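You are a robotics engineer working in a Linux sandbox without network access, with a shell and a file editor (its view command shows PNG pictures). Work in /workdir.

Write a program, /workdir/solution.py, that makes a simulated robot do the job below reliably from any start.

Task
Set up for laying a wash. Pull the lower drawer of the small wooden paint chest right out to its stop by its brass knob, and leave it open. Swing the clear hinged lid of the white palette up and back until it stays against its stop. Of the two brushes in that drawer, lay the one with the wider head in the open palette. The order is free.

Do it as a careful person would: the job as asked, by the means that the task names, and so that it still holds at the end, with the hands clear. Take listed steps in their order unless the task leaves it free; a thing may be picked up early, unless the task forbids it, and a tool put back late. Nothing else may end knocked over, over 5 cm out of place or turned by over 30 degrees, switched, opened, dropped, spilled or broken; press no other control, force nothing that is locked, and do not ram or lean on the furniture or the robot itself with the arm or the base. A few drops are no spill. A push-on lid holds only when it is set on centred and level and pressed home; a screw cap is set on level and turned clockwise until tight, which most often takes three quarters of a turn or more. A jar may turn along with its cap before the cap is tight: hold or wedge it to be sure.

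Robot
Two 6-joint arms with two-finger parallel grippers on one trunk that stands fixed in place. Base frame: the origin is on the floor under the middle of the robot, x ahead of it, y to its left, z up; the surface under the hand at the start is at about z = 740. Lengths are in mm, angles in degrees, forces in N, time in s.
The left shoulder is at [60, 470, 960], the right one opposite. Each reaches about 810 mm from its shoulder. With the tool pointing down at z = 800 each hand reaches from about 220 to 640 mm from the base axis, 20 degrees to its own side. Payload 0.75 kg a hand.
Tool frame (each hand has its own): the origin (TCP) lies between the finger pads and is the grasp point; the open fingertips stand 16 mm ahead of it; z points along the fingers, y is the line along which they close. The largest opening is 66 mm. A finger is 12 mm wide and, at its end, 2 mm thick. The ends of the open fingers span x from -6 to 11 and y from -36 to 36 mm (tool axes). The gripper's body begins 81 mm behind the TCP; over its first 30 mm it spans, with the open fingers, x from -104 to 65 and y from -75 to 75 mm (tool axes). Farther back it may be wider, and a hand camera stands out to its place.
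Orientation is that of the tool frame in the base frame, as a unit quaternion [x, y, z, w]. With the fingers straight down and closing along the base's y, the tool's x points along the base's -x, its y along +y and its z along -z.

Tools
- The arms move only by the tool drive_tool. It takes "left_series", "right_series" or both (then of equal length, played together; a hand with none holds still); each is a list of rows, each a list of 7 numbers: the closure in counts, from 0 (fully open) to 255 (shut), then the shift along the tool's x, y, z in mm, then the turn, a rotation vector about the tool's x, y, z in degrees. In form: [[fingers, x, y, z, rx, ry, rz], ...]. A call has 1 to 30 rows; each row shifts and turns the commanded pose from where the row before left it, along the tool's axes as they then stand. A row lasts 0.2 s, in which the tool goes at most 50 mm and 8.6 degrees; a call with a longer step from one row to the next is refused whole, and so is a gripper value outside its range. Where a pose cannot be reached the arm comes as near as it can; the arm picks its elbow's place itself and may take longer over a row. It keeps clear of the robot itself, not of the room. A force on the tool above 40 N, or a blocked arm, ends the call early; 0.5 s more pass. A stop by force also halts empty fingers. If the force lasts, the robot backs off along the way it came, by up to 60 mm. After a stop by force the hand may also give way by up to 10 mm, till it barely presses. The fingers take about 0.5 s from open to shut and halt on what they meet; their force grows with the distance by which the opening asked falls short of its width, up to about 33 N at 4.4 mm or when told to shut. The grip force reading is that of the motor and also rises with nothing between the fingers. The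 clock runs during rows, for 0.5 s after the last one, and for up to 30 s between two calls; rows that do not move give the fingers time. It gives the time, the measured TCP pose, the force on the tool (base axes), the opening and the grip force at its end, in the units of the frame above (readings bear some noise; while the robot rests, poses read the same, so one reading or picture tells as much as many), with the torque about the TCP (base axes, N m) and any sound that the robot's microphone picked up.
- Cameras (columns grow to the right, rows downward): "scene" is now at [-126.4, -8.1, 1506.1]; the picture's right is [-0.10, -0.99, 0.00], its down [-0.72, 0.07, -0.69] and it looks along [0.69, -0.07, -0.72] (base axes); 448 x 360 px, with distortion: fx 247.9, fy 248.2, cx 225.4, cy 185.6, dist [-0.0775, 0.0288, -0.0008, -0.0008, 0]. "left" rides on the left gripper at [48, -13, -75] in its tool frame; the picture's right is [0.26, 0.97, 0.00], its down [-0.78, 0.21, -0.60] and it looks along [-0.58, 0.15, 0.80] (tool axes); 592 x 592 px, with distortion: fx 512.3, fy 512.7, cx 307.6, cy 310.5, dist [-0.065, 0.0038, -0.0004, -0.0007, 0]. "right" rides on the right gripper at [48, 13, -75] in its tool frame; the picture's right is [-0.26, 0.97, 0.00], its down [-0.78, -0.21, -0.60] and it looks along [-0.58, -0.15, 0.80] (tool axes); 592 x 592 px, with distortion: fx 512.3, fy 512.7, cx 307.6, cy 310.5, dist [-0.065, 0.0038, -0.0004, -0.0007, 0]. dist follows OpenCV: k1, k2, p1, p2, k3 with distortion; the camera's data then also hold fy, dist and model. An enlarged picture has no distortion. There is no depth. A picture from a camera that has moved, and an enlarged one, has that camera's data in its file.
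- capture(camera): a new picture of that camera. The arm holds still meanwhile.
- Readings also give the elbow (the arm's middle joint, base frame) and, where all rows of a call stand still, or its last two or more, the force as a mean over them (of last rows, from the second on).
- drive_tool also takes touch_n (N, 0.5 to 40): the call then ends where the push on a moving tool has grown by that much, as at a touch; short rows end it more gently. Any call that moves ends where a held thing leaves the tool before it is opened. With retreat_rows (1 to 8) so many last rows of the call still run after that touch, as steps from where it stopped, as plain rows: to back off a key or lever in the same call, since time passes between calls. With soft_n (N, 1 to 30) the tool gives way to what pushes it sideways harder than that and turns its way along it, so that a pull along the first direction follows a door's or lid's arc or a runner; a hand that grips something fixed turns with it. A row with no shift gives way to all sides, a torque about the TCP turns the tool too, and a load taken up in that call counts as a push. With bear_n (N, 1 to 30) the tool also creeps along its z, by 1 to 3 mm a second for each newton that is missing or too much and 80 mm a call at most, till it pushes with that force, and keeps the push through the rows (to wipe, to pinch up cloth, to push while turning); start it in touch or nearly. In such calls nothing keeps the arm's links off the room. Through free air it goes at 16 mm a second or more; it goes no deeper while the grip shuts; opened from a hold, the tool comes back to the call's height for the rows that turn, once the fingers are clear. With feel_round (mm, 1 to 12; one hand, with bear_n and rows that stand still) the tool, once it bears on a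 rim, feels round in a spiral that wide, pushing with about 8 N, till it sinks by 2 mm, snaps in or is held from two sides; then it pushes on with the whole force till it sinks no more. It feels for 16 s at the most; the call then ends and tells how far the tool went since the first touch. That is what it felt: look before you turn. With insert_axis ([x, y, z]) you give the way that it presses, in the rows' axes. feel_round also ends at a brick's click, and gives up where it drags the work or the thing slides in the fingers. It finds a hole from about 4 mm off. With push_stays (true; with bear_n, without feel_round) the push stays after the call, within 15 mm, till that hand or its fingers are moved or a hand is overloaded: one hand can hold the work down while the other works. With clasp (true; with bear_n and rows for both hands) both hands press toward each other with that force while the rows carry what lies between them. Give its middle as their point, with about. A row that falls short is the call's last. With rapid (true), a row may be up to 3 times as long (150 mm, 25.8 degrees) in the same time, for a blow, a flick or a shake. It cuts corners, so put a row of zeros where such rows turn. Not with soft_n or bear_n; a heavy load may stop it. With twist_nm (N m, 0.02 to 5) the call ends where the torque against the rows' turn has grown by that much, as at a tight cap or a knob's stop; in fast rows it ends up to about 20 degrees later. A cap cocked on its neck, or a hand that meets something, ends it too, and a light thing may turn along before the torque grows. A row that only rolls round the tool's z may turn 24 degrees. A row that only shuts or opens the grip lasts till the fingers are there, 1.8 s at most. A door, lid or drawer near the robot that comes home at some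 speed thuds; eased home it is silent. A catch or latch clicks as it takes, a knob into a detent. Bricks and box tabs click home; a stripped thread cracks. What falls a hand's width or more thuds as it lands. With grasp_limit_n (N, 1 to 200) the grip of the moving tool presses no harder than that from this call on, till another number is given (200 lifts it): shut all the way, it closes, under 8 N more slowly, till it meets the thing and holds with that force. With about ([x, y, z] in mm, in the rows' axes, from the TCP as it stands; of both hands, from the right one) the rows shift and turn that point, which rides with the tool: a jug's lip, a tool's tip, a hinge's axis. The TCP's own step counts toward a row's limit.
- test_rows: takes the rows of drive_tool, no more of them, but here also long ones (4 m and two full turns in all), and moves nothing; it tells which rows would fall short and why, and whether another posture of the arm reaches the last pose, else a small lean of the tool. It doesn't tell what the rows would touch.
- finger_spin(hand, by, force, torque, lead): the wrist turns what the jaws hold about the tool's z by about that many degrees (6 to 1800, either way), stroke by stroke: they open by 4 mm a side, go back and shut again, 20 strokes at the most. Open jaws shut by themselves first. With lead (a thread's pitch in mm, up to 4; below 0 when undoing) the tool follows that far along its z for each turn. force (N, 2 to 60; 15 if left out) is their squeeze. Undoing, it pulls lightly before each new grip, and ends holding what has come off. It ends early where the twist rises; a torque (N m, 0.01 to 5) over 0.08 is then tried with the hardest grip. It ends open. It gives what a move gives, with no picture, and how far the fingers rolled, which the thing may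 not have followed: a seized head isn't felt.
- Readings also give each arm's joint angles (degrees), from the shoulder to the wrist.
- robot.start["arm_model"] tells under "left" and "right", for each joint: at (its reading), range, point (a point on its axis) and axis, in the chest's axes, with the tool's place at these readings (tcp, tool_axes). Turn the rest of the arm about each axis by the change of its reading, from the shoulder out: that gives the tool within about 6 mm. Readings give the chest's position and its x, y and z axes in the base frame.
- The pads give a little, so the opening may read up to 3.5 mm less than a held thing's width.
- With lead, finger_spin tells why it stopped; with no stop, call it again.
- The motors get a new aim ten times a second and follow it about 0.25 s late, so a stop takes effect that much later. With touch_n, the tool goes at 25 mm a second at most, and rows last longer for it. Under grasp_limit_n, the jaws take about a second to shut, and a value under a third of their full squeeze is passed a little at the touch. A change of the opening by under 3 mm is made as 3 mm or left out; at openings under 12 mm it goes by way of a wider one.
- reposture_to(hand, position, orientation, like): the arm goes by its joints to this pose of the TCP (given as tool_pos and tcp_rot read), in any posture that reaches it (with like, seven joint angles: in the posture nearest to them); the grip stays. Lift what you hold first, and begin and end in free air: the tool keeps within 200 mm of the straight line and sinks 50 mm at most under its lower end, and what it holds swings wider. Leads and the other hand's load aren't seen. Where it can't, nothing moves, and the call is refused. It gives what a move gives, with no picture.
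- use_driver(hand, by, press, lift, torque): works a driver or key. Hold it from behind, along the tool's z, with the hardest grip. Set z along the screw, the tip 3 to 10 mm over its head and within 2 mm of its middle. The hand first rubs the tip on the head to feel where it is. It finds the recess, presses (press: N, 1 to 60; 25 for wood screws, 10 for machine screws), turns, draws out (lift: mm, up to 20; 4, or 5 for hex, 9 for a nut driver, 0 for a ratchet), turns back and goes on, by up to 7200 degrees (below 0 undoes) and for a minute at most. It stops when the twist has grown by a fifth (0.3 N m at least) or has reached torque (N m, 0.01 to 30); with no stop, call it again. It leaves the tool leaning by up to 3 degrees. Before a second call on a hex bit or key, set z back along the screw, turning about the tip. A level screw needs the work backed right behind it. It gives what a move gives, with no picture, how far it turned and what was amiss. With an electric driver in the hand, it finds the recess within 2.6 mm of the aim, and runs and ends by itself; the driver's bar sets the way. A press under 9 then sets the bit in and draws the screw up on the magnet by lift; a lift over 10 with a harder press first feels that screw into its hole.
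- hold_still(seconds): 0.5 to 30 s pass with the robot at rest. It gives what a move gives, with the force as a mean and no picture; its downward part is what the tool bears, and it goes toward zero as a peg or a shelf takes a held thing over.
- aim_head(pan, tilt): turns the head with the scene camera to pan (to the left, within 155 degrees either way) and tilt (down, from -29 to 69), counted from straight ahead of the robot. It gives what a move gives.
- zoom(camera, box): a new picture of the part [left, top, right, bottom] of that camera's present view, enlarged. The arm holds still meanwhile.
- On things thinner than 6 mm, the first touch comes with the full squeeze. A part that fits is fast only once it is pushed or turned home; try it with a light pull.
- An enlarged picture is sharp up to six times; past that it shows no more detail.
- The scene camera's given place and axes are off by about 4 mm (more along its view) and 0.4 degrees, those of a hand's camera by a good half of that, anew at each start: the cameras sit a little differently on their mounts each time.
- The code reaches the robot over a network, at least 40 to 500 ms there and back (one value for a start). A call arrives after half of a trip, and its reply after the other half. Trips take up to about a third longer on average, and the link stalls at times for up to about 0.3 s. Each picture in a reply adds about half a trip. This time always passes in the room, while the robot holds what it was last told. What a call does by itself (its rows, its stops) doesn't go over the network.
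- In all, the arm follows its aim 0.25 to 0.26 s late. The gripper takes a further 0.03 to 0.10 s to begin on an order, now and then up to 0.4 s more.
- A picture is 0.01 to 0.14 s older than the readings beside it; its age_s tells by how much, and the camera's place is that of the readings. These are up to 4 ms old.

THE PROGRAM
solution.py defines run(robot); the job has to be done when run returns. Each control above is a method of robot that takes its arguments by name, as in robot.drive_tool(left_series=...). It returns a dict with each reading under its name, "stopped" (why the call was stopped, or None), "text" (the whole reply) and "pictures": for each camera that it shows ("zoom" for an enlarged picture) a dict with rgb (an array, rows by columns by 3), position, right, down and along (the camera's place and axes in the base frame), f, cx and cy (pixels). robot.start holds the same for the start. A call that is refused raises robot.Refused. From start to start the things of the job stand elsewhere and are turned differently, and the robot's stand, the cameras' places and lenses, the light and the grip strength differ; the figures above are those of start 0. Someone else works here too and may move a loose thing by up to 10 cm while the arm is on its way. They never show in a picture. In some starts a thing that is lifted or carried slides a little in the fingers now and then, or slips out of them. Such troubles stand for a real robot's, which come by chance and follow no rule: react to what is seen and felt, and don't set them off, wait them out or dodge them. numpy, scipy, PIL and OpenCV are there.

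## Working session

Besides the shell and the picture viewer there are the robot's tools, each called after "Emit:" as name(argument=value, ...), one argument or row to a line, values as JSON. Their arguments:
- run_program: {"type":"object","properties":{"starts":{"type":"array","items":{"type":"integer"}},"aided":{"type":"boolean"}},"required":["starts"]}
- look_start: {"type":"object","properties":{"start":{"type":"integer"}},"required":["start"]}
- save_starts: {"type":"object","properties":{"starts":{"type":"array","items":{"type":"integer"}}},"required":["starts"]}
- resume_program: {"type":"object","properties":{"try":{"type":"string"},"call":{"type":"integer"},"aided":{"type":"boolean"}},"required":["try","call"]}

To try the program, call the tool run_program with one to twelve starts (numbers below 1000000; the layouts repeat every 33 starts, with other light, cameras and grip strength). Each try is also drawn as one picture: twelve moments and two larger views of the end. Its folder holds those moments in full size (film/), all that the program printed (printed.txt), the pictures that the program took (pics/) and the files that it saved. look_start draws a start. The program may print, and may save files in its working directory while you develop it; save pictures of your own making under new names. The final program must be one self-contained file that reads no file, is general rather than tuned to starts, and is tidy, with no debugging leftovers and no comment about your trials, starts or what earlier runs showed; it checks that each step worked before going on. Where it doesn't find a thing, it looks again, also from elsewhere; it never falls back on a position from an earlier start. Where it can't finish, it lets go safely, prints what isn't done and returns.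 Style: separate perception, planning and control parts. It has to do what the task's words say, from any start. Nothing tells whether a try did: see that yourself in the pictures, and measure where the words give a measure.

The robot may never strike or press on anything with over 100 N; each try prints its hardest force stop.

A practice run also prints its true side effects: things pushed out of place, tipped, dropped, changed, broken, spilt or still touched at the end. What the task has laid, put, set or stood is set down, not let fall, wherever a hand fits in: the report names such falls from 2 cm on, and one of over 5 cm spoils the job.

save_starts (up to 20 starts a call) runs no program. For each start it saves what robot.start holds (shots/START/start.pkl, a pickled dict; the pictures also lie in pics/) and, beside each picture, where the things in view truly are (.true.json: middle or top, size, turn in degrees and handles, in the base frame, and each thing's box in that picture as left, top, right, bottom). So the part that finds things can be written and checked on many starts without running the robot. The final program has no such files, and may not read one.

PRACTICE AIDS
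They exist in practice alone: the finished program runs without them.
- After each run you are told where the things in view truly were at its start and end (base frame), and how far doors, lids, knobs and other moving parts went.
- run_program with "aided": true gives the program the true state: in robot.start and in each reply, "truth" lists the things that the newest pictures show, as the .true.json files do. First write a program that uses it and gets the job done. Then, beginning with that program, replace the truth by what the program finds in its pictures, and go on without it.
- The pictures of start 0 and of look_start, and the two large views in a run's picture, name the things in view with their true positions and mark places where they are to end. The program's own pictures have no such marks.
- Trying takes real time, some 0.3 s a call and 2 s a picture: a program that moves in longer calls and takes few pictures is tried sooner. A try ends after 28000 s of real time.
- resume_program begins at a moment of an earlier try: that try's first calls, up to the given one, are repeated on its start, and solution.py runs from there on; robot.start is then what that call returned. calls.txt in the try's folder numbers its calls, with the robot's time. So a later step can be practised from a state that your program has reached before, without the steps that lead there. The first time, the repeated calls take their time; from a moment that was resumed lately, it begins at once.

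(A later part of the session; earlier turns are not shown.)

```bash
cd /workdir; cat src/2_planning.py
```

```text
# ======================================================================================
# Planning: from poses to joint paths
# ======================================================================================

# ---- what is in the way ----

Box = namedtuple("Box", "frame low high")
Move = namedtuple("Move", "name joints score")
FAR = 3000.0
NO_LOAD = np.zeros((0, 3))
ROOM = [Box(pose(), (-FAR, -FAR, 0), (FAR, FAR, TABLE_Z))]
TABLE_EDGE = flat_pose(0, 0, -4.6) @ shift(-416 * X)
TRUNK = [Box(pose(), (-FAR, -620, 795), (177, 620, 835)),
         Box(pose(), (-FAR, -130, 0), (-30, 130, 1700)),
         *(Box(shift([60, 470 * side, 0]), (-150, -90, 800), (90, 90, 930)) for side in SIDES.values())]


def lid_frame(palette, angle):
    return palette @ turned_about(HINGE, spin(Y, -np.asarray(angle, float)))


def lid_angle_at(palette, tool):
    """The angle of a lid that passes between the fingers."""
    x, _, z = place(np.linalg.inv(palette), tool[:3, 3]) - HINGE
    return np.degrees(np.arctan2(z, x) - np.arcsin((np.mean(LID_Z) - HINGE[2]) / np.hypot(x, z)))


def palette_boxes(palette, angle):
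    """The tray's walls with its narrow side well, and the lid with its tab."""
    (x, y), lid = TRAY_HALF, lid_frame(palette, angle)
    return [Box(palette, (x - 4, -y, 0), (x, y, TRAY_TOP)), Box(palette, (-x, -y, 0), (4 - x, y, TRAY_TOP)),
            Box(palette, (-x, DIVIDER_Y - 2, 0), (x, y, TRAY_TOP)), Box(palette, (-x, -y, 0), (x, 4 - y, TRAY_TOP)),
            Box(lid, (*-LID_HALF, LID_Z[0]), (*LID_HALF, LID_Z[1])), Box(lid, (x, -30, 778), (TAB_X, 30, 782))]


def chest_boxes(chest):
    """The chest with its upper knob, and the things that lie and stand behind and beside it."""
    return [Box(chest, (CHEST_FRONT, -197, 0), (270, 197, BOARD_Z)),
            Box(chest, (3, -197, BOARD_Z - 8), (270, 197, BOARD_Z + 2)),
            Box(chest, (-10, -11, UPPER_KNOB_Z - 11), (CHEST_FRONT, 11, UPPER_KNOB_Z + 11)),
            Box(chest, (60, -FAR, 0), (FAR, -197, 1000)),
            Box(chest, (85, 197, 0), (FAR, FAR, 800)),
            Box(chest, (200, -FAR, 0), (FAR, FAR, FAR))]


def drawer_boxes(chest, travel):
    frame = chest @ shift(points(-np.asarray(travel, float), 0, 0))
    return [Box(frame, (CHEST_FRONT, -186, 0), (CHEST_FRONT + 12, 186, 813)),
            Box(frame, (CHEST_FRONT, 170, 0), (200, 186, 810)),
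            Box(frame, (CHEST_FRONT, -186, 0), (200, -170, 810)),
            Box(frame, (-10, -11, KNOB_Z - 11), (CHEST_FRONT, 11, KNOB_Z + 11))]


def furniture(chest, travel):
    return [*TRUNK, *chest_boxes(chest), *drawer_boxes(chest, travel)]


def arm_boxes(model, joints):
    tool, elbow, wrist = model.links(joints)
    boxes = [Box(tool, (-28, -58, -70), (28, 58, TIP)), Box(tool, (-25, -77, -112), (66, 77, -70)),
             Box(tool, (-108, -45, -240), (45, 45, -77))]
    for a, b in ((model.shoulder, elbow), (elbow, wrist)):
        rot = tool_rot(azimuth(b - a), -np.degrees(np.arcsin(unit(b - a)[2])))
        boxes.append(Box(pose(rot, a), (-55, -45, -30), (55, 45, norm(b - a) + 30)))
    return boxes


def finger_points(opening, backs=(0, 6, 14, 24, 36, 50, 70, 90)):
    """Points on the four long edges of both fingers (2 x n x 3, tool frame); the first four are the tip's."""
    back, edge, outer = grid(backs, (-1, 1), (0, 1))
    finger = points(edge * np.minimum(6 + 0.4 * back, 28),
                    opening / 2 + outer * np.minimum(2 + 0.46 * back, 26), TIP - back)
    return np.array([finger * [1, -1, 1], finger])


BODY = np.array([*((x, y, -95, 17) for x in (-6, 22) for y in (-60, -30, 0, 30, 60)),
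                 (52, -13, -84, 14), (52, 13, -84, 14), (-80, 0, -105, 28), (-80, 0, -135, 28), (-45, 0, -125, 28),
                 (0, 0, -130, 38), (0, 0, -165, 40), (0, 0, -200, 42)], float)


def gaps(spots, boxes):
    """The distance of each spot from the nearest box; below zero inside one."""
    least = np.full(spots.shape[:-1], FAR)
    for frame, low, high in boxes:
        local = (spots - frame[..., None, :3, 3]) @ frame[..., :3, :3]
        out = np.maximum(np.subtract(low, local), np.subtract(local, high))
        least = np.minimum(least, norm(np.maximum(out, 0)) + np.minimum(out.max(-1), 0))
    return least


def carried(tool, local):
    return local @ np.swapaxes(tool[..., :3, :3], -1, -2) + tool[..., None, :3, 3]


def clearance(model, joints, opening, boxes, work=(), load=NO_LOAD):
    """How far an arm and its load stay from the boxes; from the work, only the fingers need not."""
    tool, elbow, wrist = model.links(joints)
    along = np.linspace(0, 0.85, 6)[:, None]
    body = np.concatenate([carried(tool, BODY[:, :3]), elbow[..., None, :] + along * (wrist - elbow)[..., None, :]], -2)
    radii = np.r_[BODY[:, 3], [40.0] * len(along)]
    fingers = carried(tool, np.vstack([*finger_points(opening), load]))
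    return np.minimum((gaps(body, [*boxes, *work]) - radii).min(-1), gaps(fingers, boxes).min(-1))


def rate_paths(model, tools, opening, boxes, work=(), cost=0.0, load=NO_LOAD):
    """Joint paths for candidate tool paths (k x n x 4 x 4), in both bends of the wrist, and a score for each:
    roomy and relaxed is high, impossible is minus infinity."""
    joints = np.concatenate([model.solve(tools, bend) for bend in (1, -1)])
    spare = np.minimum(joints - JOINT_LOW, JOINT_HIGH - joints).min((1, 2))
    jumps = abs(np.diff(joints, axis=1, prepend=joints[:, :1])).max((1, 2))
    straight = abs(joints[..., 4]).min(1)
    able = np.flatnonzero((spare > 5) & (jumps < 50) & (straight > 10))
    score = np.full(len(joints), -np.inf)
    if len(able):
        room = clearance(model, joints[able], opening, boxes, work, load).min(1)
        strain = (np.interp(joints[able, :, 2].min(1), (0, 48, 58), (48, 3, 0)) + np.maximum(25 - straight[able], 0) / 2
                  + abs(joints[able][..., [3, 5]]).max(1).sum(-1) * 0.02)
        price = np.tile(np.broadcast_to(cost, len(tools)), 2)[able]
        score[able] = np.where(room > 3, np.minimum(room, 25) - strain - price, -np.inf)
    return joints, score


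def best_path(model, tools, *conditions, **more):
    joints, score = rate_paths(model, tools, *conditions, **more)
    return Move(model.name, joints[score.argmax()], score.max())


def displaced(model, move, by):
    """The same move for a thing that has turned out to lie a little elsewhere."""
    joints = model.solve(shift(by) @ model.tool(move.joints), np.sign(move.joints[0, 4]))
    if np.isnan(joints).any():
        raise Trouble(f"the {model.name} arm does not reach that far")
    return move._replace(joints=joints)


def at(moves, stage):
    return {move.name: move.joints[stage] for move in moves}


def score_of(move):
    return move.score


def total(moves):
    return sum(map(score_of, moves))


def shortfall(moves):
    return sum(min(move.score - 18, 0) for move in moves)


# ---- through free air ----

def plan_transit(model, start, goal, opening, boxes, load=NO_LOAD):
    """Joint waypoints from start to goal that keep clear of the boxes: the shortest of many tried detours."""
    weight = np.array([1, 1, 0.8, 0.3, 0.4, 0.2])
    ends = np.array([start, goal])
    tight = clearance(model, ends, opening, boxes, load=load) - 2

    def free(a, b):
        joints = np.linspace(a, b, int(norm((b - a) * weight) / 1.5) + 2)
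        need = np.minimum((tight + 0.8 * norm((joints[:, None] - ends) * weight)).min(1), 30)
        return all((clearance(model, joints[::n], opening, boxes, load=load) >= need[::n]).all() for n in (6, 1))

    chance = np.random.default_rng(0)
    routes = [ends]
    for reach in np.linspace(0.15, 1.5, 400):
        detours = ends + reach * (chance.normal(size=(2, 6)) * [12, 10, 15, 25, 25, 15] + [0, -35, 10, 0, 0, 0])
        routes.append(np.array([start, *np.clip(detours, JOINT_LOW + 15, JOINT_HIGH - 15), goal]))
    for route in routes:
        if all(map(free, route[:-1], route[1:])):
            return route
    raise Trouble(f"the {model.name} arm finds no free way")


def plan_escape(model, joints, opening, boxes):
    """A short way back and up for a hand that is close to something."""
    if clearance(model, joints, opening, boxes) < 20:
        for back, up in ((60, 40), (30, 60), (0, 70), (60, 0), (25, 25)):
            tools = shift(points(0, 0, [0, 0, up])) @ model.tool(joints) @ shift(points(0, 0, [-back / 2, -back, -back]))
            path = model.solve(tools, np.sign(joints[4]))
            room = clearance(model, np.vstack([joints, path]), opening, boxes)
            if abs(path - joints).max() < 45 and room.min() > min(room[0], 8) - 4:
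                return path
    return joints


def parked(model):
    return model.solve(pose(tool_rot(0, 90), [300, 640 * SIDES[model.name], 1080]), 1)


def plan_looks(model, target, distance, boxes, count):
    """Joints from which the hand camera sees a target: the easiest, then those most unlike the ones before."""
    heading, dip, roll = grid(np.arange(-60, 61, 20), np.arange(30, 131, 20), np.arange(-180, 180, 45))
    rot = tool_rot(azimuth(target - model.shoulder) + heading, dip, roll)
    rot = rot[(rot @ model.gaze)[:, 2] < -0.6]
    tools = pose(rot, target - rot @ (model.lens + distance * model.gaze))[:, None]
    joints, score = rate_paths(model, tools, FULL_OPENING, boxes)
    good = np.argsort(-score)[:(score > score.max() - 6).sum()]
    joints = joints[good, 0]
    joints = joints[clearance(model, joints, FULL_OPENING, boxes) > 45]
    chosen = list(joints[:1])
    while 0 < len(chosen) < min(count, len(joints)):
        chosen.append(joints[norm((joints[:, None] - chosen) * [2, 2, 2, 1, 1, 0.7]).min(1).argmax()])
    return chosen


def through(*stretches):
    """Candidate tool paths (k x n x 4 x 4) from single poses and from stretches of poses."""
    return np.concatenate([s if s.ndim == 4 else s[:, None] for s in stretches], 1)


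# ---- the palette between both hands ----

def hands_along(models, palette, side):
    """The arms for a front corner of the palette and for the rear corner across from it."""
    diagonal = palette[:3, :3] @ points(TRAY_HALF[0], side * TRAY_HALF[1], 0)
    return sorted(models.values(), key=lambda model: -model.shoulder @ diagonal)


def plan_fork(model, corner, way, boxes):
    """A steep hand takes a corner of the lid between its open fingers and stays with it along the palette's way.
    The path runs: above, off, on at each pose of the way, off, above."""
    out = unit(points(*corner, 0))
    dip, roll, lean, gap = grid((55, 70, 80, 92, 104, 116), (0, 180), (0, -18, 18), (26, 18))
    spot = points(*(corner * LID_HALF), LID_Z[1] - 3) - out * (FULL_OPENING / 2 + 3)
    on = (pose(spin(out, lean) @ tool_rot(azimuth(-out), dip, roll), spot)
          @ shift(points(16 * np.cos(np.radians(roll)), 0, 25 - TIP)))
    off = shift(gap[:, None] * out - lean[:, None] / 3 * np.cross(Z, out)) @ on
    above = shift(70 * Z) @ off
    tools = through(way[0] @ above, way[0] @ off, way @ on[:, None], way[-1] @ off, way[-1] @ above)
    cost = abs(dip - 70) * (0.3 if corner[0] > 0 else 0.15) + abs(lean) * 0.2 + (26 - gap) * 0.6
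    return best_path(model, tools, FULL_OPENING, boxes, ROOM, cost)


def plan_shove(models, start, goal, boxes):
    """Both hands slide the palette, held by two opposite corners."""
    way = blend(start, goal, 4)
    return max(([plan_fork(model, sign * np.array([1, side]), way, boxes)
                 for sign, model in zip((1, -1), hands_along(models, way[1], side))] for side in (1, -1)), key=total)


def plan_pry(models, palette, boxes):
    """The lid's catch is stronger than the tray is heavy, and only the pads grip the tray. So one open hand takes
    a front corner, holds the side wall down with one pad and rolls until its other finger has raised the lid's edge.
    The other hand backs the opposite corner. The paths run: above, off, on (through the roll), off, above."""
    toe, dips, rolls = 21.0, np.array([36.0, 39, 42]), np.linspace(9, 31, 4)
    work = [*ROOM, *palette_boxes(palette, 0)]
    options = []
    for side in (1, -1):
        front, rear = hands_along(models, palette, side)
        rot = spin(X, -side * rolls) @ tool_rot(180 + side * toe, dips[:, None])
        pad, lifter = points(0, -side * FULL_OPENING / 2, TIP), points(-6, side * FULL_OPENING / 2, TIP)
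        spot = points(TRAY_HALF[0] - 1 - (rot[:, :1] @ (lifter - pad))[..., 0], side * TRAY_HALF[1], TABLE_Z + 12)
        on = pose(rot, spot) @ shift(-pad)
        off, above = shift([15, 15 * side, 2]), shift([28, 28 * side, 70])
        tools = through(above @ on[:, 0], off @ on[:, 0], on, off @ on[:, -1], above @ on[:, -1])
        options.append([best_path(front, palette @ tools, FULL_OPENING, boxes, work, (dips - 48) * 2),
                        plan_fork(rear, -np.array([1, side]), np.array([palette] * len(rolls)), boxes)])
    return max(options, key=total)


# ---- the lid and the drawer ----

def plan_stretch(model, palette, first, last, boxes):
    """Open jaws straddle the lid's edge from one angle to another: one finger lifts the lid, the other eases it down
    beyond its balance. The path runs: four poses that lead in, seven along the arc, and out."""
    edges = np.array([(TAB_X, 0, 0), *((LID_HALF[0], side * 125, 0) for side in (1, -1)),
                      *((80, side * LID_HALF[1], 90 * side) for side in (1, -1))])
    edge, roll, skew, tilt, end_skew, end_tilt = grid(range(len(edges)), (90, -90), (0, -30, 30),
                                                      (0, 30) if first else (10,), (0, -35, 35), (-40, -15, 10))
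    rim = flat_pose(*edges[edge.astype(int)].T)
    angles = np.r_[first, np.linspace(first + 15, last, 6)] if first else np.linspace(20, last, 7)
    rot = (spin(Y, -np.linspace(tilt, end_tilt, 7).T)
           @ tool_rot(180 + np.linspace(skew, end_skew, 7).T, 0, roll[:, None]))
    lower_tip = shift(points(0, np.sign(roll) * FULL_OPENING / 2, -TIP))
    brink = 6 * np.sin(np.radians(abs(skew))) - 11 * (edge == 0)
    bearing = pose(rot, points(brink - 1, 0, LID_Z[0])[:, None]) @ shift(13 * Z) @ lower_tip[:, None]
    balanced = np.clip((angles - 55) / 25, first > 0, 1)[:, None, None]
    shallow = (edges[edge.astype(int), 2] != 0) & (not first)
    hold = bearing + balanced * (pose(rot, points(np.where(shallow, -4, -22), 0, np.mean(LID_Z))[:, None]) - bearing)
    arc = lid_frame(pose(), angles) @ rim[:, None] @ hold
    if first:
        lead = [arc[:, 0] @ shift(-back * Z) for back in (80, 60, 40, 20)]
    else:
        rot = spin(Y, -17) @ tool_rot(180 + skew, 0, roll)
        lead = [rim @ pose(rot, points(brink + out, 0, z)) @ lower_tip
                for out, z in ((45, 835), (26, 768), (-1, 776), (-9, 793))]
    tools = palette @ through(*lead, arc, arc[:, -1] @ shift(-70 * Z))
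    work = [*ROOM, *palette_boxes(palette, np.r_[[first] * 4, angles, last])]
    cost = (5 * (edge > 0) * (not first) + 0.08 * (abs(skew) + abs(end_tilt)) + 0.04 * abs(end_skew - skew)
            + shallow * ((10 - end_tilt) / 10) ** 2 - 18)
    return best_path(model, tools, FULL_OPENING, boxes, work, cost)


def plan_swing(models, palette, boxes):
    """One stretch if an arm can follow the lid all the way; else one arm hands the lid over to the other."""
    options = [[plan_stretch(model, palette, 0, LID_STOP, boxes)] for model in models.values()]
    for angle, (lifter, taker) in itertools.product((55, 35), itertools.permutations(models.values())):
        if max(map(shortfall, options)) > -8:
            break
        lift = plan_stretch(lifter, palette, 0, angle, boxes)
        if lift.score > -np.inf:
            held = [box for joints in lift.joints[-2:] for box in arm_boxes(lifter, joints)]
            options.append([lift, plan_stretch(taker, palette, angle, LID_STOP, [*boxes, *held])])
    return max(options, key=lambda moves: shortfall(moves) - 4 * len(moves))


KNOB_OPENING = 44.0
PULLS = np.array([0, 25, 70, 115, DRAWER_TRAVEL + 9, DRAWER_TRAVEL + 20])


def plan_pull(models, chest, travel, boxes):
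    """The path runs: off the knob, on it through the pulls that are still to be made, and up."""
    heading, dip = grid((0, -10, 10), (28, 36, 44, 52))
    travels = np.maximum(PULLS, travel)
    on = pose(tool_rot(heading, dip)[:, None], points(-travels - 3, 0, KNOB_Z))
    tools = chest @ through(on[:, 0] @ shift(-60 * Z), on, shift([-15, 0, 50]) @ on[:, -1])
    work = [*ROOM, *chest_boxes(chest), *drawer_boxes(chest, np.r_[travel, travels, DRAWER_TRAVEL])]
    cost = abs(heading) * 0.4 + (dip - 28) * 0.25 - 8
    return max((best_path(model, tools, KNOB_OPENING, boxes, work, cost) for model in models.values()), key=score_of)


def plan_opening(models, palette, chest):
    """Whether the drawer had better be pulled before the lid is swung, and the moves for both."""
    options = []
    for travel, angle in ((0, LID_STOP), (DRAWER_TRAVEL, 0)):
        moves = [plan_pull(models, chest, 0, [*TRUNK, *palette_boxes(palette, angle)])]
        if moves[0].score > -np.inf:
            moves += plan_swing(models, palette, furniture(chest, travel))
        options.append((travel > 0, moves))
        if shortfall(moves) > -4 or separation(palette_boxes(palette, 0), open_drawer(chest)) < 6:
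            break
    return max(options, key=lambda option: shortfall(option[1]))


# ---- where the palette should lie ----

FARTHEST_SHIFT = 48.5
FARTHEST_TURN = 28.0


def open_drawer(chest):
    front, *_, knob = drawer_boxes(chest, DRAWER_TRAVEL + 4)
    return [front._replace(high=(200, *front.high[1:])), knob]


def separation(these, those):
    """How far two sets of upright boxes lie apart, seen from above; below zero where they overlap."""
    def beyond(a, b):
        corners = carried(np.linalg.inv(a.frame) @ b.frame, grid(*zip(b.low, b.high)).T[::2])[..., :2]
        return np.maximum(corners.min(-2) - a.high[:2], a.low[:2] - corners.max(-2)).max(-1)
    return np.min([np.maximum(beyond(a, b), beyond(b, a)) for a in these for b in those], 0)


def room_to_open(places, chest):
    """The room that a palette has for swinging its lid back and for standing beside the open drawer."""
    def behind(box):
        lean, height = np.radians(LID_STOP - 90), min(box.high[2] - HINGE[2], 2 * LID_HALF[0])
        reach = (LID_Z[1] - HINGE[2]) / np.cos(lean) + height * np.tan(lean)
        return separation([Box(places, (HINGE[0] - reach, -LID_HALF[1], 0), (HINGE[0], LID_HALF[1], 0))], [box])

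    fixed, drawer = [TRUNK[0], *chest_boxes(chest)], open_drawer(chest)
    return np.min([separation(palette_boxes(places, 0)[-2:], fixed), *map(behind, [*fixed, *drawer]),
                   separation([Box(places, (*-TRAY_HALF, 0), (*TRAY_HALF, 0))], drawer) + 5], 0)


def places_around(frame, reach, step, turns):
    ticks = step * np.arange(-(reach // step), reach // step + 1)
    x, y, turn = grid(ticks, ticks, turns)
    return (shift(points(x, y, 0)) @ frame @ flat_pose(0, 0, turn))[np.hypot(x, y) <= reach]


def supported(places, home, chest):
    """Whether places lie well within the table's front edge, or no nearer to it than the palette was."""
    def depth(frames):
        return place(np.linalg.inv(chest @ TABLE_EDGE), frames[..., :3, 3])[..., 0]
    return depth(places) >= min(depth(home), 95) - 8


def best_place(models, places, bonus, merit, boxes):
    """The place that is best for the next steps, counting the effort and the risk of getting there; or None.
    The first place is where the palette lies now."""
    palette, away = places[0], np.arange(len(places)) > 0
    distance, turn = apart(places, palette)
    bonus = bonus - distance * 0.04 - turn * 0.06 - 6 * away
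    hope = bonus + np.where(away, shortfall(plan_shove(models, palette, palette, boxes)), FAR)
    best, most = None, -np.inf
    for tried in range(150):
        i = hope.argmax()
        if hope[i] <= most + 4 + 0.2 * tried:
            break
        hope[mismatch(places, places[i]) < 20 if i else 0] = -np.inf
        worth = bonus[i] + (shortfall(plan_shove(models, palette, places[i], boxes)) if i else 0)
        for moves in merit(places[i]) if worth > most else ():
            worth += shortfall(moves)
            if worth <= most:
                break
        if worth > most:
            best, most = places[i], worth
    return best


def plan_open_place(models, palette, home, chest, boxes):
    """Where the palette is to end: with room for its lid and the drawer, and if at all possible near its own place."""
    def merit(spot):
        yield plan_opening(models, spot, chest)[1]

    for reach, step, least in ((FARTHEST_SHIFT, 4, -3), (200, 16, 12)):
        places = np.concatenate([[palette], places_around(home, reach - 1, step, np.arange(-26, 27, 2))])
        distance, turn = apart(places, home)
        room = room_to_open(places, chest)
        cost = np.interp(distance, (30, 40, FARTHEST_SHIFT, 200), (0, 3, 9, 30)) + np.maximum(turn - 23, 0) * 0.7
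        allowed = (room > least) & (distance < reach) & (turn < FARTHEST_TURN) & supported(places, home, chest)
        spot = best_place(models, places, np.where(allowed, np.minimum(room, 20) - cost, -np.inf), merit, boxes)
        if spot is not None:
            return spot
    raise Trouble("there is no place where the palette can stand open")


def plan_pry_place(models, palette, end, chest, boxes):
    """Where the catch is to be undone; if it can be, where the palette is or where it is to end."""
    def merit(spot):
        yield plan_pry(models, spot, boxes)
        if mismatch(spot, end) > 0:
            yield plan_shove(models, spot, end, boxes)

    places = np.concatenate([[palette, end], places_around(palette, 115, 35, np.arange(-48, 49, 12))])
    room = separation(palette_boxes(places, 0)[-2:], boxes)
    allowed = (room >= min(room[0], 15)) & supported(places, palette, chest)
    spot = best_place(models, places, np.where(allowed, -4.0 * (mismatch(places, end) > 0), -np.inf), merit, boxes)
    if spot is None:
        raise Trouble("the hands cannot get at the palette's corners")
    return spot


# ---- the brush ----

BRUSH_OPENING = 24.0
BRUSH_OUTLINE = np.vstack([points(np.linspace(-HANDLE_HALF, HANDLE_HALF, 7), 0, 0),
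                           points(*grid((HANDLE_HALF + 30, BRUSH_END), (-WIDE_HEAD / 2, WIDE_HEAD / 2)), 0)])
GRIP_STATIONS = (38.0, 6.0)
EASY_SCORE = 8.0


def floor_at(spot, palette, chest):
    in_tray, in_chest = (place(np.linalg.inv(frame), spot)[:2] for frame in (palette, chest))
    if (abs(in_tray) < TRAY_HALF).all():
        return TRAY_FLOOR
    return DRAWER_FLOOR if in_chest[0] > CHEST_FRONT - DRAWER_TRAVEL and abs(in_chest[1]) < 180 else TABLE_Z


def lies_in_tray(brush, palette):
    ends = place(np.linalg.inv(palette) @ brush, points([-HANDLE_HALF, HANDLE_HALF + 25], 0, 0))
    return (abs(ends[:, :2]) < TRAY_HALF).all()


def holds_brush(width):
    return 4 < width < 2 * HANDLE_RADIUS + 5


def brush_grips(station):
    """Tool poses in the brush frame that pinch the handle there, with the fingertips down at the floor."""
    tilt, lean, flip = grid(np.arange(-36, 37, 12), (0, -4, 4, -8, 8, -12, 12, -20, 20, -28, 28), (0, 180))
    rot = spin(X, lean) @ tool_rot(0, 90 + tilt, flip)
    return pose(rot, points(station, 0, 5 * np.sin(np.radians(abs(tilt))) - HANDLE_RADIUS)) @ shift(-TIP * Z)


def descents(tools):
    return shift(points(0, 0, [90, 55, 25, 0])) @ tools.reshape(-1, 1, 4, 4)


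def rate_grips(model, brushes, grips, boxes):
    """A score for each place of the brush with each grip."""
    score = rate_paths(model, descents(brushes[:, None] @ grips), BRUSH_OPENING, boxes, ROOM)[1]
    return score.reshape(2, len(brushes), len(grips)).max(0) - abs(grips[:, :2, 2]) @ [2, 4]


def tray_places(palette, boxes):
    """Places for the brush on the tray's floor, and what each costs for being near a wall or off the middle."""
    x, turn, end = grid((0, -25, 25, -50, 50), np.arange(-45, 46, 15), (90, -90))
    places = palette @ pose(spin(Z, turn + end), points(x, (DIVIDER_Y - TRAY_HALF[1]) / 2, TRAY_FLOOR + HANDLE_RADIUS))
    places = places @ shift((HANDLE_HALF - BRUSH_END) / 2 * X)
    room = gaps(carried(places, BRUSH_OUTLINE), boxes).min(-1)
    return places[room > 16], (abs(x) * 0.1 + np.maximum(28 - room, 0) * 0.4)[room > 16]


def table_places(chest, boxes):
    x, y, turn = grid((150, 250), np.arange(-200, 701, 100), np.arange(0, 360, 45))
    places = chest @ TABLE_EDGE @ pose(spin(Z, turn), points(x, y, TABLE_Z + HANDLE_RADIUS))
    return places, np.where(gaps(carried(places, BRUSH_OUTLINE), boxes).min(-1) > 30, 0, np.inf)


def rate_laying(model, grips, palette, boxes):
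    places, cost = tray_places(palette, boxes)
    return (rate_grips(model, places, grips, boxes) - cost[:, None]).max(0)


def plan_pick(models, brush, palette, boxes):
    """The grip and the way down to the brush; a grip that also serves to lay it in the tray is preferred."""
    grips = brush_grips(GRIP_STATIONS[0])
    options = []
    for model in models.values():
        score = rate_grips(model, brush[None], grips, boxes)[0]
        able = score > -np.inf
        if able.any():
            score[able] += 0.15 * np.clip(rate_laying(model, grips[able], palette, boxes), 0, 20)
            grip = grips[score.argmax()]
            options.append((score.max(), grip, best_path(model, descents(brush @ grip), BRUSH_OPENING, boxes, ROOM)))
    if not options:
        raise Trouble("no hand can get at the brush")
    return max(options, key=lambda option: option[0])[1:]


def plan_lay(model, grip, palette, boxes):
    places, cost = tray_places(palette, boxes)
    return best_path(model, descents(places @ grip), BRUSH_OPENING, boxes, ROOM, cost)


def plan_put_aside(model, grip, chest, boxes):
    places, cost = table_places(chest, boxes)
    return best_path(model, descents(places @ grip), BRUSH_OPENING, boxes, ROOM, cost)


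def plan_meeting(giver, grip, taker, palette, boxes):
    """The hands face each other and the taker pinches the handle beside the giver's fingers.
    Gives the taker's grip and both moves; the paths run: off, on."""
    grips = brush_grips(max(GRIP_STATIONS, key=lambda station: abs(station - place(grip, TIP * Z)[0])))
    new_grip = grips[rate_laying(taker, grips, palette, boxes).argmax()]
    x, z, heading, roll = grid((330, 420), (900, 980, 1060, 1140), (0, -25, 25), np.arange(0, 360, 45))
    brushes = pose(tool_rot(90 * SIDES[giver.name] + heading, 0, roll), points(x, 0, z))
    boxes = [*boxes, *ROOM]
    cost = np.where(gaps(carried(brushes, BRUSH_OUTLINE), boxes).min(-1) > 40, (z - 900) * 0.02, np.inf)
    rated = [rate_paths(model, through(brushes @ hold @ shift(-70 * Z), brushes @ hold), KNOB_OPENING, boxes, cost=cost)
             for model, hold in ((giver, grip), (taker, pose(spin(X, 180)) @ new_grip @ shift(6 * Z)))]
    i = sum(score.reshape(2, -1).max(0) for _, score in rated).argmax()
    return new_grip, [max((Move(model.name, joints[k], score[k]) for k in (i, i + len(brushes))), key=score_of)
                      for model, (joints, score) in zip((giver, taker), rated)]
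```

```bash
cd /workdir; cat src/1_perception.py; cat build.sh sub.py nt.sh dev/e_run.py; ls runs | tail -15
```

```text
# ======================================================================================
# Perception: from pictures to poses
# ======================================================================================


class View:
    """One picture with its camera."""

    def __init__(self, picture):
        u, _, vt = np.linalg.svd(np.array([picture[k] for k in ("right", "down", "along")], float).T)
        self.rgb = np.ascontiguousarray(picture["rgb"], np.uint8)
        self.pose = pose(u @ vt, picture["position"])
        self.focal = np.array([picture["f"], picture.get("fy") or picture["f"]], float)
        self.centre = np.array([picture["cx"], picture["cy"]], float)
        self.size = np.array(self.rgb.shape[1::-1])
        self.dist = np.zeros(5) if picture.get("dist") is None else np.array(picture["dist"], float)

    @property
    def position(self):
        return self.pose[:3, 3]

    def _distort(self, xy):
        k1, k2, p1, p2 = self.dist[:4]
        x, y = xy[..., 0], xy[..., 1]
        r = np.minimum(x * x + y * y, 2.5)
        gain = 1 + k1 * r + k2 * r * r
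        return np.stack([x * gain + 2 * p1 * x * y + p2 * (r + 2 * x * x),
                         y * gain + 2 * p2 * x * y + p1 * (r + 2 * y * y)], -1)

    def pixels(self, spots):
        local = (spots - self.position) @ self.pose[:3, :3]
        xy = np.clip(local[..., :2] / np.maximum(local[..., 2:], 1.0), -5, 5)
        return self._distort(xy) * self.focal + self.centre

    def rays(self, pixels):
        seen = (np.asarray(pixels, float) - self.centre) / self.focal
        xy = seen
        for _ in range(6):
            xy = xy + seen - self._distort(xy)
        return unit(points(xy[..., 0], xy[..., 1], 1.0) @ self.pose[:3, :3].T)

    def colours(self, spots):
        """The colours seen at a two-dimensional array of places; NaN outside the picture."""
        uv = self.pixels(spots).astype(np.float32)
        return cv2.remap(self.rgb.astype(np.float32), uv[..., 0], uv[..., 1], cv2.INTER_LINEAR,
                         borderValue=(np.nan,) * 3)

    def box_around(self, spots):
        """A part of the picture, of the picture's own shape, that holds these places."""
        uv = self.pixels(spots).reshape(-1, 2)
        half = self.size / 2 * np.clip((np.ptp(uv, axis=0) / self.size).max(), 1 / 6, 1)
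        middle = np.clip((uv.min(0) + uv.max(0)) / 2, half, self.size - half)
        return [float(v) for v in (*(middle - half), *(middle + half))]


def at_height(origin, rays, z):
    return origin + rays * (z - origin[2]) / rays[..., 2:]


def lightness(rgb):
    return np.log(rgb.min(-1) + 15.0)


def light_rectangles(view, half, z, count=3):
    """The likeliest poses of a light, level rectangle on a darker ground."""
    step, radius = 5.0, 130
    gaze = yaw_of(view.pose) + 90
    middle = place(flat_pose(0, 0, gaze), 600 * X)
    ticks = np.arange(-radius, radius + 1) * step
    cells = np.rint(half / step).astype(int)
    found = []
    for yaw in gaze + np.arange(-90, 90, 3.0):
        frame = flat_pose(middle[0], middle[1], yaw)
        top = np.log(view.colours(place(frame, points(ticks[:, None], ticks, z))).mean(-1) + 15)
        sides = []
        for axis, sign in itertools.product((0, 1), (1, -1)):
            slope = np.nan_to_num(ndimage.gaussian_filter1d(top, 1.3, axis, order=1))
            edge = ndimage.uniform_filter1d(np.clip(sign * slope, -0.02, 0.08), 2 * cells[1 - axis], 1 - axis)
            sides.append(np.roll(ndimage.maximum_filter1d(edge, 3, axis), sign * cells[axis], axis))
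        score = ndimage.gaussian_filter(np.sum(sides, 0), 1.0)
        i, j = np.unravel_index(score.argmax(), score.shape)
        found.append((score[i, j], frame @ flat_pose(ticks[i], ticks[j], 0)))
    best = []
    for _, frame in sorted(found, key=lambda item: -item[0]):
        if all(apart(frame, other)[0] > 40 or apart(frame, other)[1] > 8 for other in best):
            best.append(frame)
    return best[:count]


# ---- the palette ----

RimMarks = namedtuple("RimMarks", "origin rays normals")
RIM_STRETCHES = 88


def mark_rim(view, palette, search):
    """Sight lines to the bright bead of the tray's rim, near where this pose puts it."""
    across = np.arange(-search - 5, search + 5.1, 0.25)
    spots, normals = [], []
    for normal in (X, -X, Y, -Y):
        along = np.cross(Z, normal)
        out, length = abs(normal[:2]) @ RIM_HALF, abs(along[:2]) @ RIM_HALF
        count = int(length // 10 - 1.5) * 2
        stations = (np.arange(count * 5) - count * 2.5 + 0.5) * 2
        strip = place(palette, RIM_Z * Z + stations[:, None, None] * along + (out + across)[:, None] * normal)
        profiles = np.median(lightness(view.colours(strip)).reshape(count, 5, -1), 1)
        slope = np.nan_to_num(ndimage.gaussian_filter1d(profiles, 2.5, order=1)) * 4
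        rise, fall = np.maximum(slope, 0), np.maximum(-slope, 0)
        ridge = np.max([np.sqrt(np.roll(rise, k, 1) * np.roll(fall, -k, 1)) for k in range(7, 12)], 0)
        ridge = ndimage.gaussian_filter1d(ridge, 1.5) * (abs(across) <= search)
        for i in np.flatnonzero(ridge.max(1) > 0.025):
            spots.append(strip[5 * i + 2, ridge[i].argmax()])
            normals.append(normal[:2])
    return RimMarks(view.position, np.reshape(spots, (-1, 3)) - view.position, np.reshape(normals, (-1, 2)))


def rim_misses(marks, palette):
    origin = place(np.linalg.inv(palette), marks.origin)
    spots = at_height(origin, marks.rays @ palette[:3, :3], RIM_Z)
    return (spots[:, :2] * marks.normals).sum(1) - abs(marks.normals) @ RIM_HALF


def fit_rim(view, guess, searches=(16, 6, 3)):
    """The level pose of the tray near a guess, and the share of its rim that bears it out."""
    def moved(x):
        return shift(x[3] * unit(place(guess, RIM_Z * Z) - view.position)) @ guess @ flat_pose(*x[:3])

    x = np.zeros(4)
    for search in searches:
        marks = mark_rim(view, moved(x), search)
        x = least_squares(lambda x: np.r_[rim_misses(marks, moved(x)), x * [0.002, 0.002, 0.002, 0.05]],
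                          x, loss="cauchy", f_scale=search / 8).x
    return guess @ flat_pose(*x[:3]), (abs(rim_misses(marks, moved(x))) < 1.2).sum() / RIM_STRETCHES


def paint_at(view, frame, ys, z):
    """How much the colour varies along some strips across the tray."""
    rgb = np.log(view.colours(place(frame, points(np.arange(-80, 81, 2.0), ys[:, None], z))) + 15)
    return np.nan_to_num((rgb - rgb.mean(-1, keepdims=True)).std(1)).mean()


def face_tab(view, palette):
    """The tray's pose turned so that x points at the tab: the empty brush well then lies toward +y."""
    well = np.arange(DIVIDER_Y + 5, RIM_HALF[1] - 5, 2.0)
    return min((palette, palette @ flat_pose(0, 0, 180)),
               key=lambda frame: sum(paint_at(view, frame, well, z) for z in (TABLE_Z + 5, RIM_Z)))


def fit_tray(view, guess):
    """As fit_rim, for a rough guess. The divider looks like an end of the rim, but beyond a true end it is dark."""
    def light_beyond(frame):
        x, y = grid(np.arange(-90, 91, 4), TRAY_HALF[1] + np.arange(4, 21, 2))
        strips = [place(frame, points(x, end * y, [[TABLE_Z], [RIM_Z]])) for end in (1, -1)]
        return sum(np.nan_to_num(view.colours(strip), nan=128).mean((1, 2)).min() for strip in strips)

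    shifted = fit_rim(view, guess)[0] @ shift(points(0, np.arange(-32, 33, 8), 0))
    palette, share = fit_rim(view, min(shifted, key=light_beyond))
    return face_tab(view, palette), share


def vividness(view, palette):
    """How strong the paints' colours are; the shut lid veils them."""
    return paint_at(view, palette, np.arange(-120, 100, 2.0), TRAY_FLOOR)


def paint_features(view, palette):
    spots = points(np.arange(-160, 160, 0.7)[:, None], np.arange(-210, 210, 0.7), TABLE_Z + 6)
    grey = np.nan_to_num(view.colours(place(palette, spots))).mean(-1).astype(np.uint8)
    keys, codes = cv2.SIFT_create(contrastThreshold=0.015).detectAndCompute(grey, None)
    return np.array([spots[round(k.pt[1]), round(k.pt[0])] for k in keys]), codes


def match_paint(reference, view, palette):
    """Places on the tray's floor (palette frame) and the hand camera's sight lines to them, or None."""
    spots, codes = paint_features(view, palette)
    if len(spots) < 20:
        return None
    pairs = [(a.queryIdx, a.trainIdx) for a, b in cv2.BFMatcher().knnMatch(reference[1], codes, 2)
             if a.distance < 0.8 * b.distance]
    if len(pairs) < 20:
        return None
    known, seen = reference[0][[i for i, _ in pairs]], spots[[j for _, j in pairs]]
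    agree = cv2.findHomography(known[:, :2], seen[:, :2], cv2.RANSAC, 4.0)[1].ravel() > 0
    if agree.sum() < 20:
        return None
    return known[agree], place(palette, seen[agree]) - view.position


def track_paint(reference, view, palette):
    """The tray's pose from the paints on its floor, or None where too few of them show."""
    match = match_paint(reference, view, palette)
    if match is None:
        return None
    known, seen = (spots[:, 0] + 1j * spots[:, 1] for spots in (match[0], view.position + match[1]))
    turn = np.vdot(known - known.mean(), seen - seen.mean())
    middle = seen.mean() - known.mean() * turn / abs(turn)
    return flat_pose(middle.real, middle.imag, np.angle(turn, deg=True))


# ---- the arms' own errors ----

def fit_arm(name, looks, reference, palette):
    """An arm's true kinematics, from (joints, view) pairs in which its camera sees the tray.
    Also gives the share of the rim marks that the result explains."""
    spread = np.array([1.5, 0.5, 0.5, 3, 3, 3, 5, 5, 1, 1.5, 1.5, 1.5, 0.2, 0.2, 0.2])
    joints = np.array([q for q, _ in looks])
    read = ArmModel(name).tool(joints)

    def as_seen(errors):
        model = ArmModel(name, errors)
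        return read @ np.linalg.inv(model.tool(joints) @ model.mount) @ palette

    def solve(misses, errors, scale):
        def cost(errors):
            m = np.concatenate(misses(as_seen(errors))) / scale
            return np.r_[0.5 * np.sign(m) * np.sqrt(np.log1p(m * m)), errors / spread]
        return least_squares(cost, errors, x_scale=spread, max_nfev=40).x

    def paint_misses(frames):
        return [(at_height(place(np.linalg.inv(f), view.position), m[1] @ f[:3, :3], TABLE_Z + 6) - m[0]).ravel()
                for f, (_, view), m in zip(frames, looks, matches) if m]

    matches = [match_paint(reference, view, palette) for _, view in looks]
    if sum(m is not None for m in matches) < 3:
        return ArmModel(name), 0.0
    errors = solve(paint_misses, np.zeros(15), 15.0)
    for search in (6, 3):
        marks = [mark_rim(view, f, search) for (_, view), f in zip(looks, as_seen(errors))]
        errors = solve(lambda frames: list(map(rim_misses, marks, frames)), errors, search / 6)
    misses = np.concatenate(list(map(rim_misses, marks, as_seen(errors))))
    return ArmModel(name, errors), (abs(misses) < 0.8).mean()


# ---- the chest ----

def brassiness(rgb):
    red, green, blue = np.moveaxis(rgb + 4.0, -1, 0)
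    return (green - blue) / (green + blue), (red - green) / (red + green)


def brass_blobs(rgb):
    yellow, red = brassiness(cv2.GaussianBlur(np.nan_to_num(rgb), (0, 0), 1.0))
    return ndimage.gaussian_filter(yellow - red, 5.0) - ndimage.gaussian_filter(yellow - red, 12.0)


def fit_chest(view, guess):
    """The chest's pose from the two knobs, one above the other, and the level seams of its front; or None."""
    ys, zs = np.arange(-170, 170.1, 1.0), np.arange(TABLE_Z - 10, BOARD_Z - 20, 1.0)

    def front(frame, depth):
        return np.nan_to_num(view.colours(place(frame, points(depth, ys, zs[:, None]))))

    def seams(frame):
        return (np.diff(np.log(front(frame, CHEST_FRONT) + 15).mean(1), axis=0) ** 2).sum()

    chest = guess
    for _ in range(2):
        blobs = brass_blobs(front(chest, 0.0))
        gap = int(UPPER_KNOB_Z - KNOB_Z)
        pairs = np.minimum(blobs[:-gap], blobs[gap:])
        i, j = np.unravel_index(pairs.argmax(), pairs.shape)
        if pairs[i, j] < 0.03:
            return None
        knob = at_height(view.position, place(chest, [0, ys[j], zs[i]]) - view.position, KNOB_Z)
        chest = max(flat_pose(knob[0], knob[1], yaw_of(chest) + np.arange(-6, 6.1, 0.25)), key=seams)
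    return chest


def measure_travel(view, chest):
    """How far the lower knob, brass with wood on either side, stands out from its shut place."""
    travels, ys = np.arange(-30, DRAWER_TRAVEL + 35), np.arange(-36, 37.0)
    rgb = np.nan_to_num(view.colours(place(chest, points(-travels[:, None], ys, KNOB_Z))))
    yellow, red = (ndimage.gaussian_filter(shade, 4.0) for shade in brassiness(cv2.GaussianBlur(rgb, (0, 0), 1.0)))
    brass = yellow - red
    knob = (brass[:, 24:-24] - np.maximum(brass[:, :-48], brass[:, 48:])) * (np.minimum(red[:, :-48], red[:, 48:]) > 0.06)
    note("travel", knob.max(), np.sort(knob.max(1))[-45])
    return travels[knob.max(1).argmax()]


def find_knob(view, expected):
    """The middle of the brass knob that a hand camera sees near an expected place, or None."""
    yellow, _ = brassiness(cv2.GaussianBlur(view.rgb.astype(np.float32), (0, 0), 1.2))
    across = unit(np.cross(Z, expected - view.position))
    knobs = []
    for level in np.arange(0.2, 0.4, 0.02):
        mask = cv2.morphologyEx((yellow > level).astype(np.uint8), cv2.MORPH_OPEN, np.ones((5, 5)))
        for contour in cv2.findContours(mask, cv2.RETR_EXTERNAL, cv2.CHAIN_APPROX_NONE)[0]:
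            hull = cv2.convexHull(contour)
            m = cv2.moments(hull)
            if m["m00"] > max(900, 0.7 * np.pi * cv2.minEnclosingCircle(hull)[1] ** 2):
                sight = view.rays(np.array([m["m10"], m["m01"]]) / m["m00"])
                knobs.append(view.position + sight * KNOB_SIZE / np.ptp(view.rays(hull[:, 0]) @ across))
    knobs = [knob for knob in knobs if norm(knob - expected) < 18]
    return np.median(knobs, 0) if knobs else None


def track_chest(before, after, chest):
    """The chest's pose in a later view, from how far the board on its top has slid."""
    margin = 60
    xs, ys = (np.arange(-half - margin - 8, half + margin + 8) for half in BOARD_HALF)
    spots = place(chest, points(BOARD_MIDDLE + xs[:, None], ys[ys > -2 * margin], BOARD_Z))
    old, new = (np.nan_to_num(view.colours(spots)) for view in (before, after))
    y, x = cv2.minMaxLoc(cv2.matchTemplate(new, old[margin:-margin, margin:-margin], cv2.TM_CCOEFF_NORMED))[3]
    return chest @ flat_pose(x - margin, y - margin, 0)


# ---- the brushes ----

Brush = namedtuple("Brush", "frame width")


def maroon_at(view, frame, xs, ys):
    yellow, red = brassiness(view.colours(place(frame, points(xs[:, None], ys, 0))))
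    return red - yellow


def ferrule(view, frame):
    """How much brass there is beyond the handle's end at +x, and how wide it is where the bristles begin."""
    xs, ys = HANDLE_HALF + np.arange(6.0, 31), np.arange(-24, 25.0)
    yellow = np.nan_to_num(brassiness(view.colours(place(frame, points(xs[:, None], ys, 0))))[0])
    brass = ndimage.gaussian_filter(yellow, 1.0) - max(np.median(yellow[:, :6]), np.median(yellow[:, -6:]))
    level = brass[:, abs(ys) < 4].mean()
    return level, np.percentile((brass > abs(level) / 2).sum(1), 85)


def fit_brush(view, line):
    """The brush whose handle lies along this frame's x. The handle is thickest near the brass ferrule."""
    xs = np.arange(-140, 141.0)
    seen = maroon_at(view, line, xs, np.arange(-10, 10.1, 0.5))
    maroon, in_picture = np.nan_to_num(seen), ~np.isnan(seen).any(1)
    thickness = (maroon > np.percentile(maroon.max(1), 90) * 0.4).sum(1) + 0.01

    def likeness(x, end):
        shape = np.interp(end * (xs - x), *HANDLE_SHAPE, left=0, right=0) * in_picture + 0.01
        return unit(shape) @ unit(thickness) + 0.3 * np.clip(ferrule(view, line @ flat_pose(x, 0, 90 - 90 * end))[0], 0, 0.08)

    x, end = max(itertools.product(np.arange(-50, 51, 2), (1, -1)), key=lambda option: likeness(*option))
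    frame = line @ flat_pose(x, 0, 90 - 90 * end)
    return Brush(frame, ferrule(view, frame)[1])


def sight_handle(view, brush, station):
    """How far to the side of its expected place a hand camera sees this station of the handle; or None."""
    xs, ys = np.arange(-HANDLE_HALF, BRUSH_END), np.arange(-22, 22.1, 0.5)
    maroon = ndimage.gaussian_filter(np.nan_to_num(maroon_at(view, brush, xs, ys)), (2, 5))
    ridge = maroon[:, 20:-20] - np.maximum(maroon[:, :-40], maroon[:, 40:])
    here, beyond = (ridge[abs(xs - x) < 15].mean(0) for x in (station, HANDLE_HALF + 35))
    note("sight", here.max(), beyond[here.argmax()])
    return ys[20:-20][here.argmax()] if here.max() > max(0.12, 2 * beyond[here.argmax()]) else None


def is_wide(brush):
    return 0.57 < brush.width / WIDE_HEAD < 1.35


def find_brushes(view, middle, radius):
    """The brushes that lie level around a place, known by their maroon handles; the widest head comes first."""
    step = 2.0
    ticks = np.arange(-radius, radius + 1, step)
    found = []
    for yaw in np.arange(0, 180, 2.0):
        frame = pose(spin(Z, yaw), middle)
        seen = maroon_at(view, frame, ticks, ticks)
        maroon = cv2.GaussianBlur(np.nan_to_num(seen), (0, 0), 1.2)
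        ridge = maroon - np.maximum(np.roll(maroon, 5, 1), np.roll(maroon, -5, 1))
        evidence = np.where(np.isnan(seen), 0.25, np.tanh(np.maximum(ridge, 0) / 0.15))
        score = ndimage.uniform_filter(evidence, (int(2 * HANDLE_HALF / step) + 1, 3))
        for i, j in np.argwhere((score > 0.55) & (score == ndimage.maximum_filter(score, (61, 9)))):
            found.append((score[i, j], frame @ flat_pose(ticks[i], ticks[j], 0)))
    brushes = []
    for _, line in sorted(found, key=lambda item: -item[0]):
        if all((abs(place(np.linalg.inv(b.frame), line[:3, 3]))[:2] > [120, 9]).any() for b in brushes):
            brushes.append(fit_brush(view, line))
    return sorted(brushes, key=lambda brush: -brush.width)
#!/bin/bash
# lib = all parts (with note() debug calls); final = note() statements stripped; else experiment importing lib
cd /workdir; python3 - "$@" <<'P'
import glob,sys,ast
s='\n\n'.join(open(f).read() for f in sorted(glob.glob('src/[0-9]*.py')))
open('dev/lib.py','w').write(s+"\n\ndef note(*a): pass\n")
if len(sys.argv)>1:
    if sys.argv[1]=='final':
        drop={i for n in ast.walk(ast.parse(s)) if isinstance(n,ast.Expr) and isinstance(n.value,ast.Call) and getattr(n.value.func,'id','')=='note' for i in range(n.lineno,n.end_lineno+1)}
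        s=''.join(l for i,l in enumerate(s.splitlines(True),1) if i not in drop and 'self.reply = ' not in l);ast.parse(s)
    else: s="import sys;sys.path.insert(0,'/workdir/dev')\nfrom lib import *\nimport lib\n"+open(sys.argv[1]).read()
    open('solution.py','w').write(s)
P
def sub(p,a,b,n=1):
    p={'G':'src/0_geometry.py','V':'src/1_perception.py','P':'src/2_planning.py','C':'src/3_control.py','J':'src/4_job.py'}.get(p,p)
    s=open(p).read();assert s.count(a)>=1,(p,a);open(p,'w').write(s.replace(a,b) if n==0 else s.replace(a,b,n))
def cut(p,a,z,b):
    p={'G':'src/0_geometry.py','V':'src/1_perception.py','P':'src/2_planning.py','C':'src/3_control.py','J':'src/4_job.py'}.get(p,p)
    s=open(p).read();i=s.index(a);j=s.index(z,i) if z else len(s);open(p,'w').write(s[:i]+b+s[j:])
#!/bin/bash
for r in "$@"; do echo "== $r"; grep -v '^share\|^travel\|^cal\|^stop\|^meet\|^lay\|^hold\|^confirm\|^sight' runs/$r/notes.txt | tail -n +3 | sed 's/^survey \(<[^>]*>\).*#/S\1#/;s/ 756 / /;s/ t0 / /;s/the force on the tool passed its limit/force/' | cut -c1-140 | head -${N:-60}; done
from dbg import *
def run(robot): full(robot)
048_start26
048_start27
049_start8
050_start0
050_start21
050_start22
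050_start23
050_start26
050_start28
050_start29
050_start31
050_start32
050_start9
051_start34
051_start35
```

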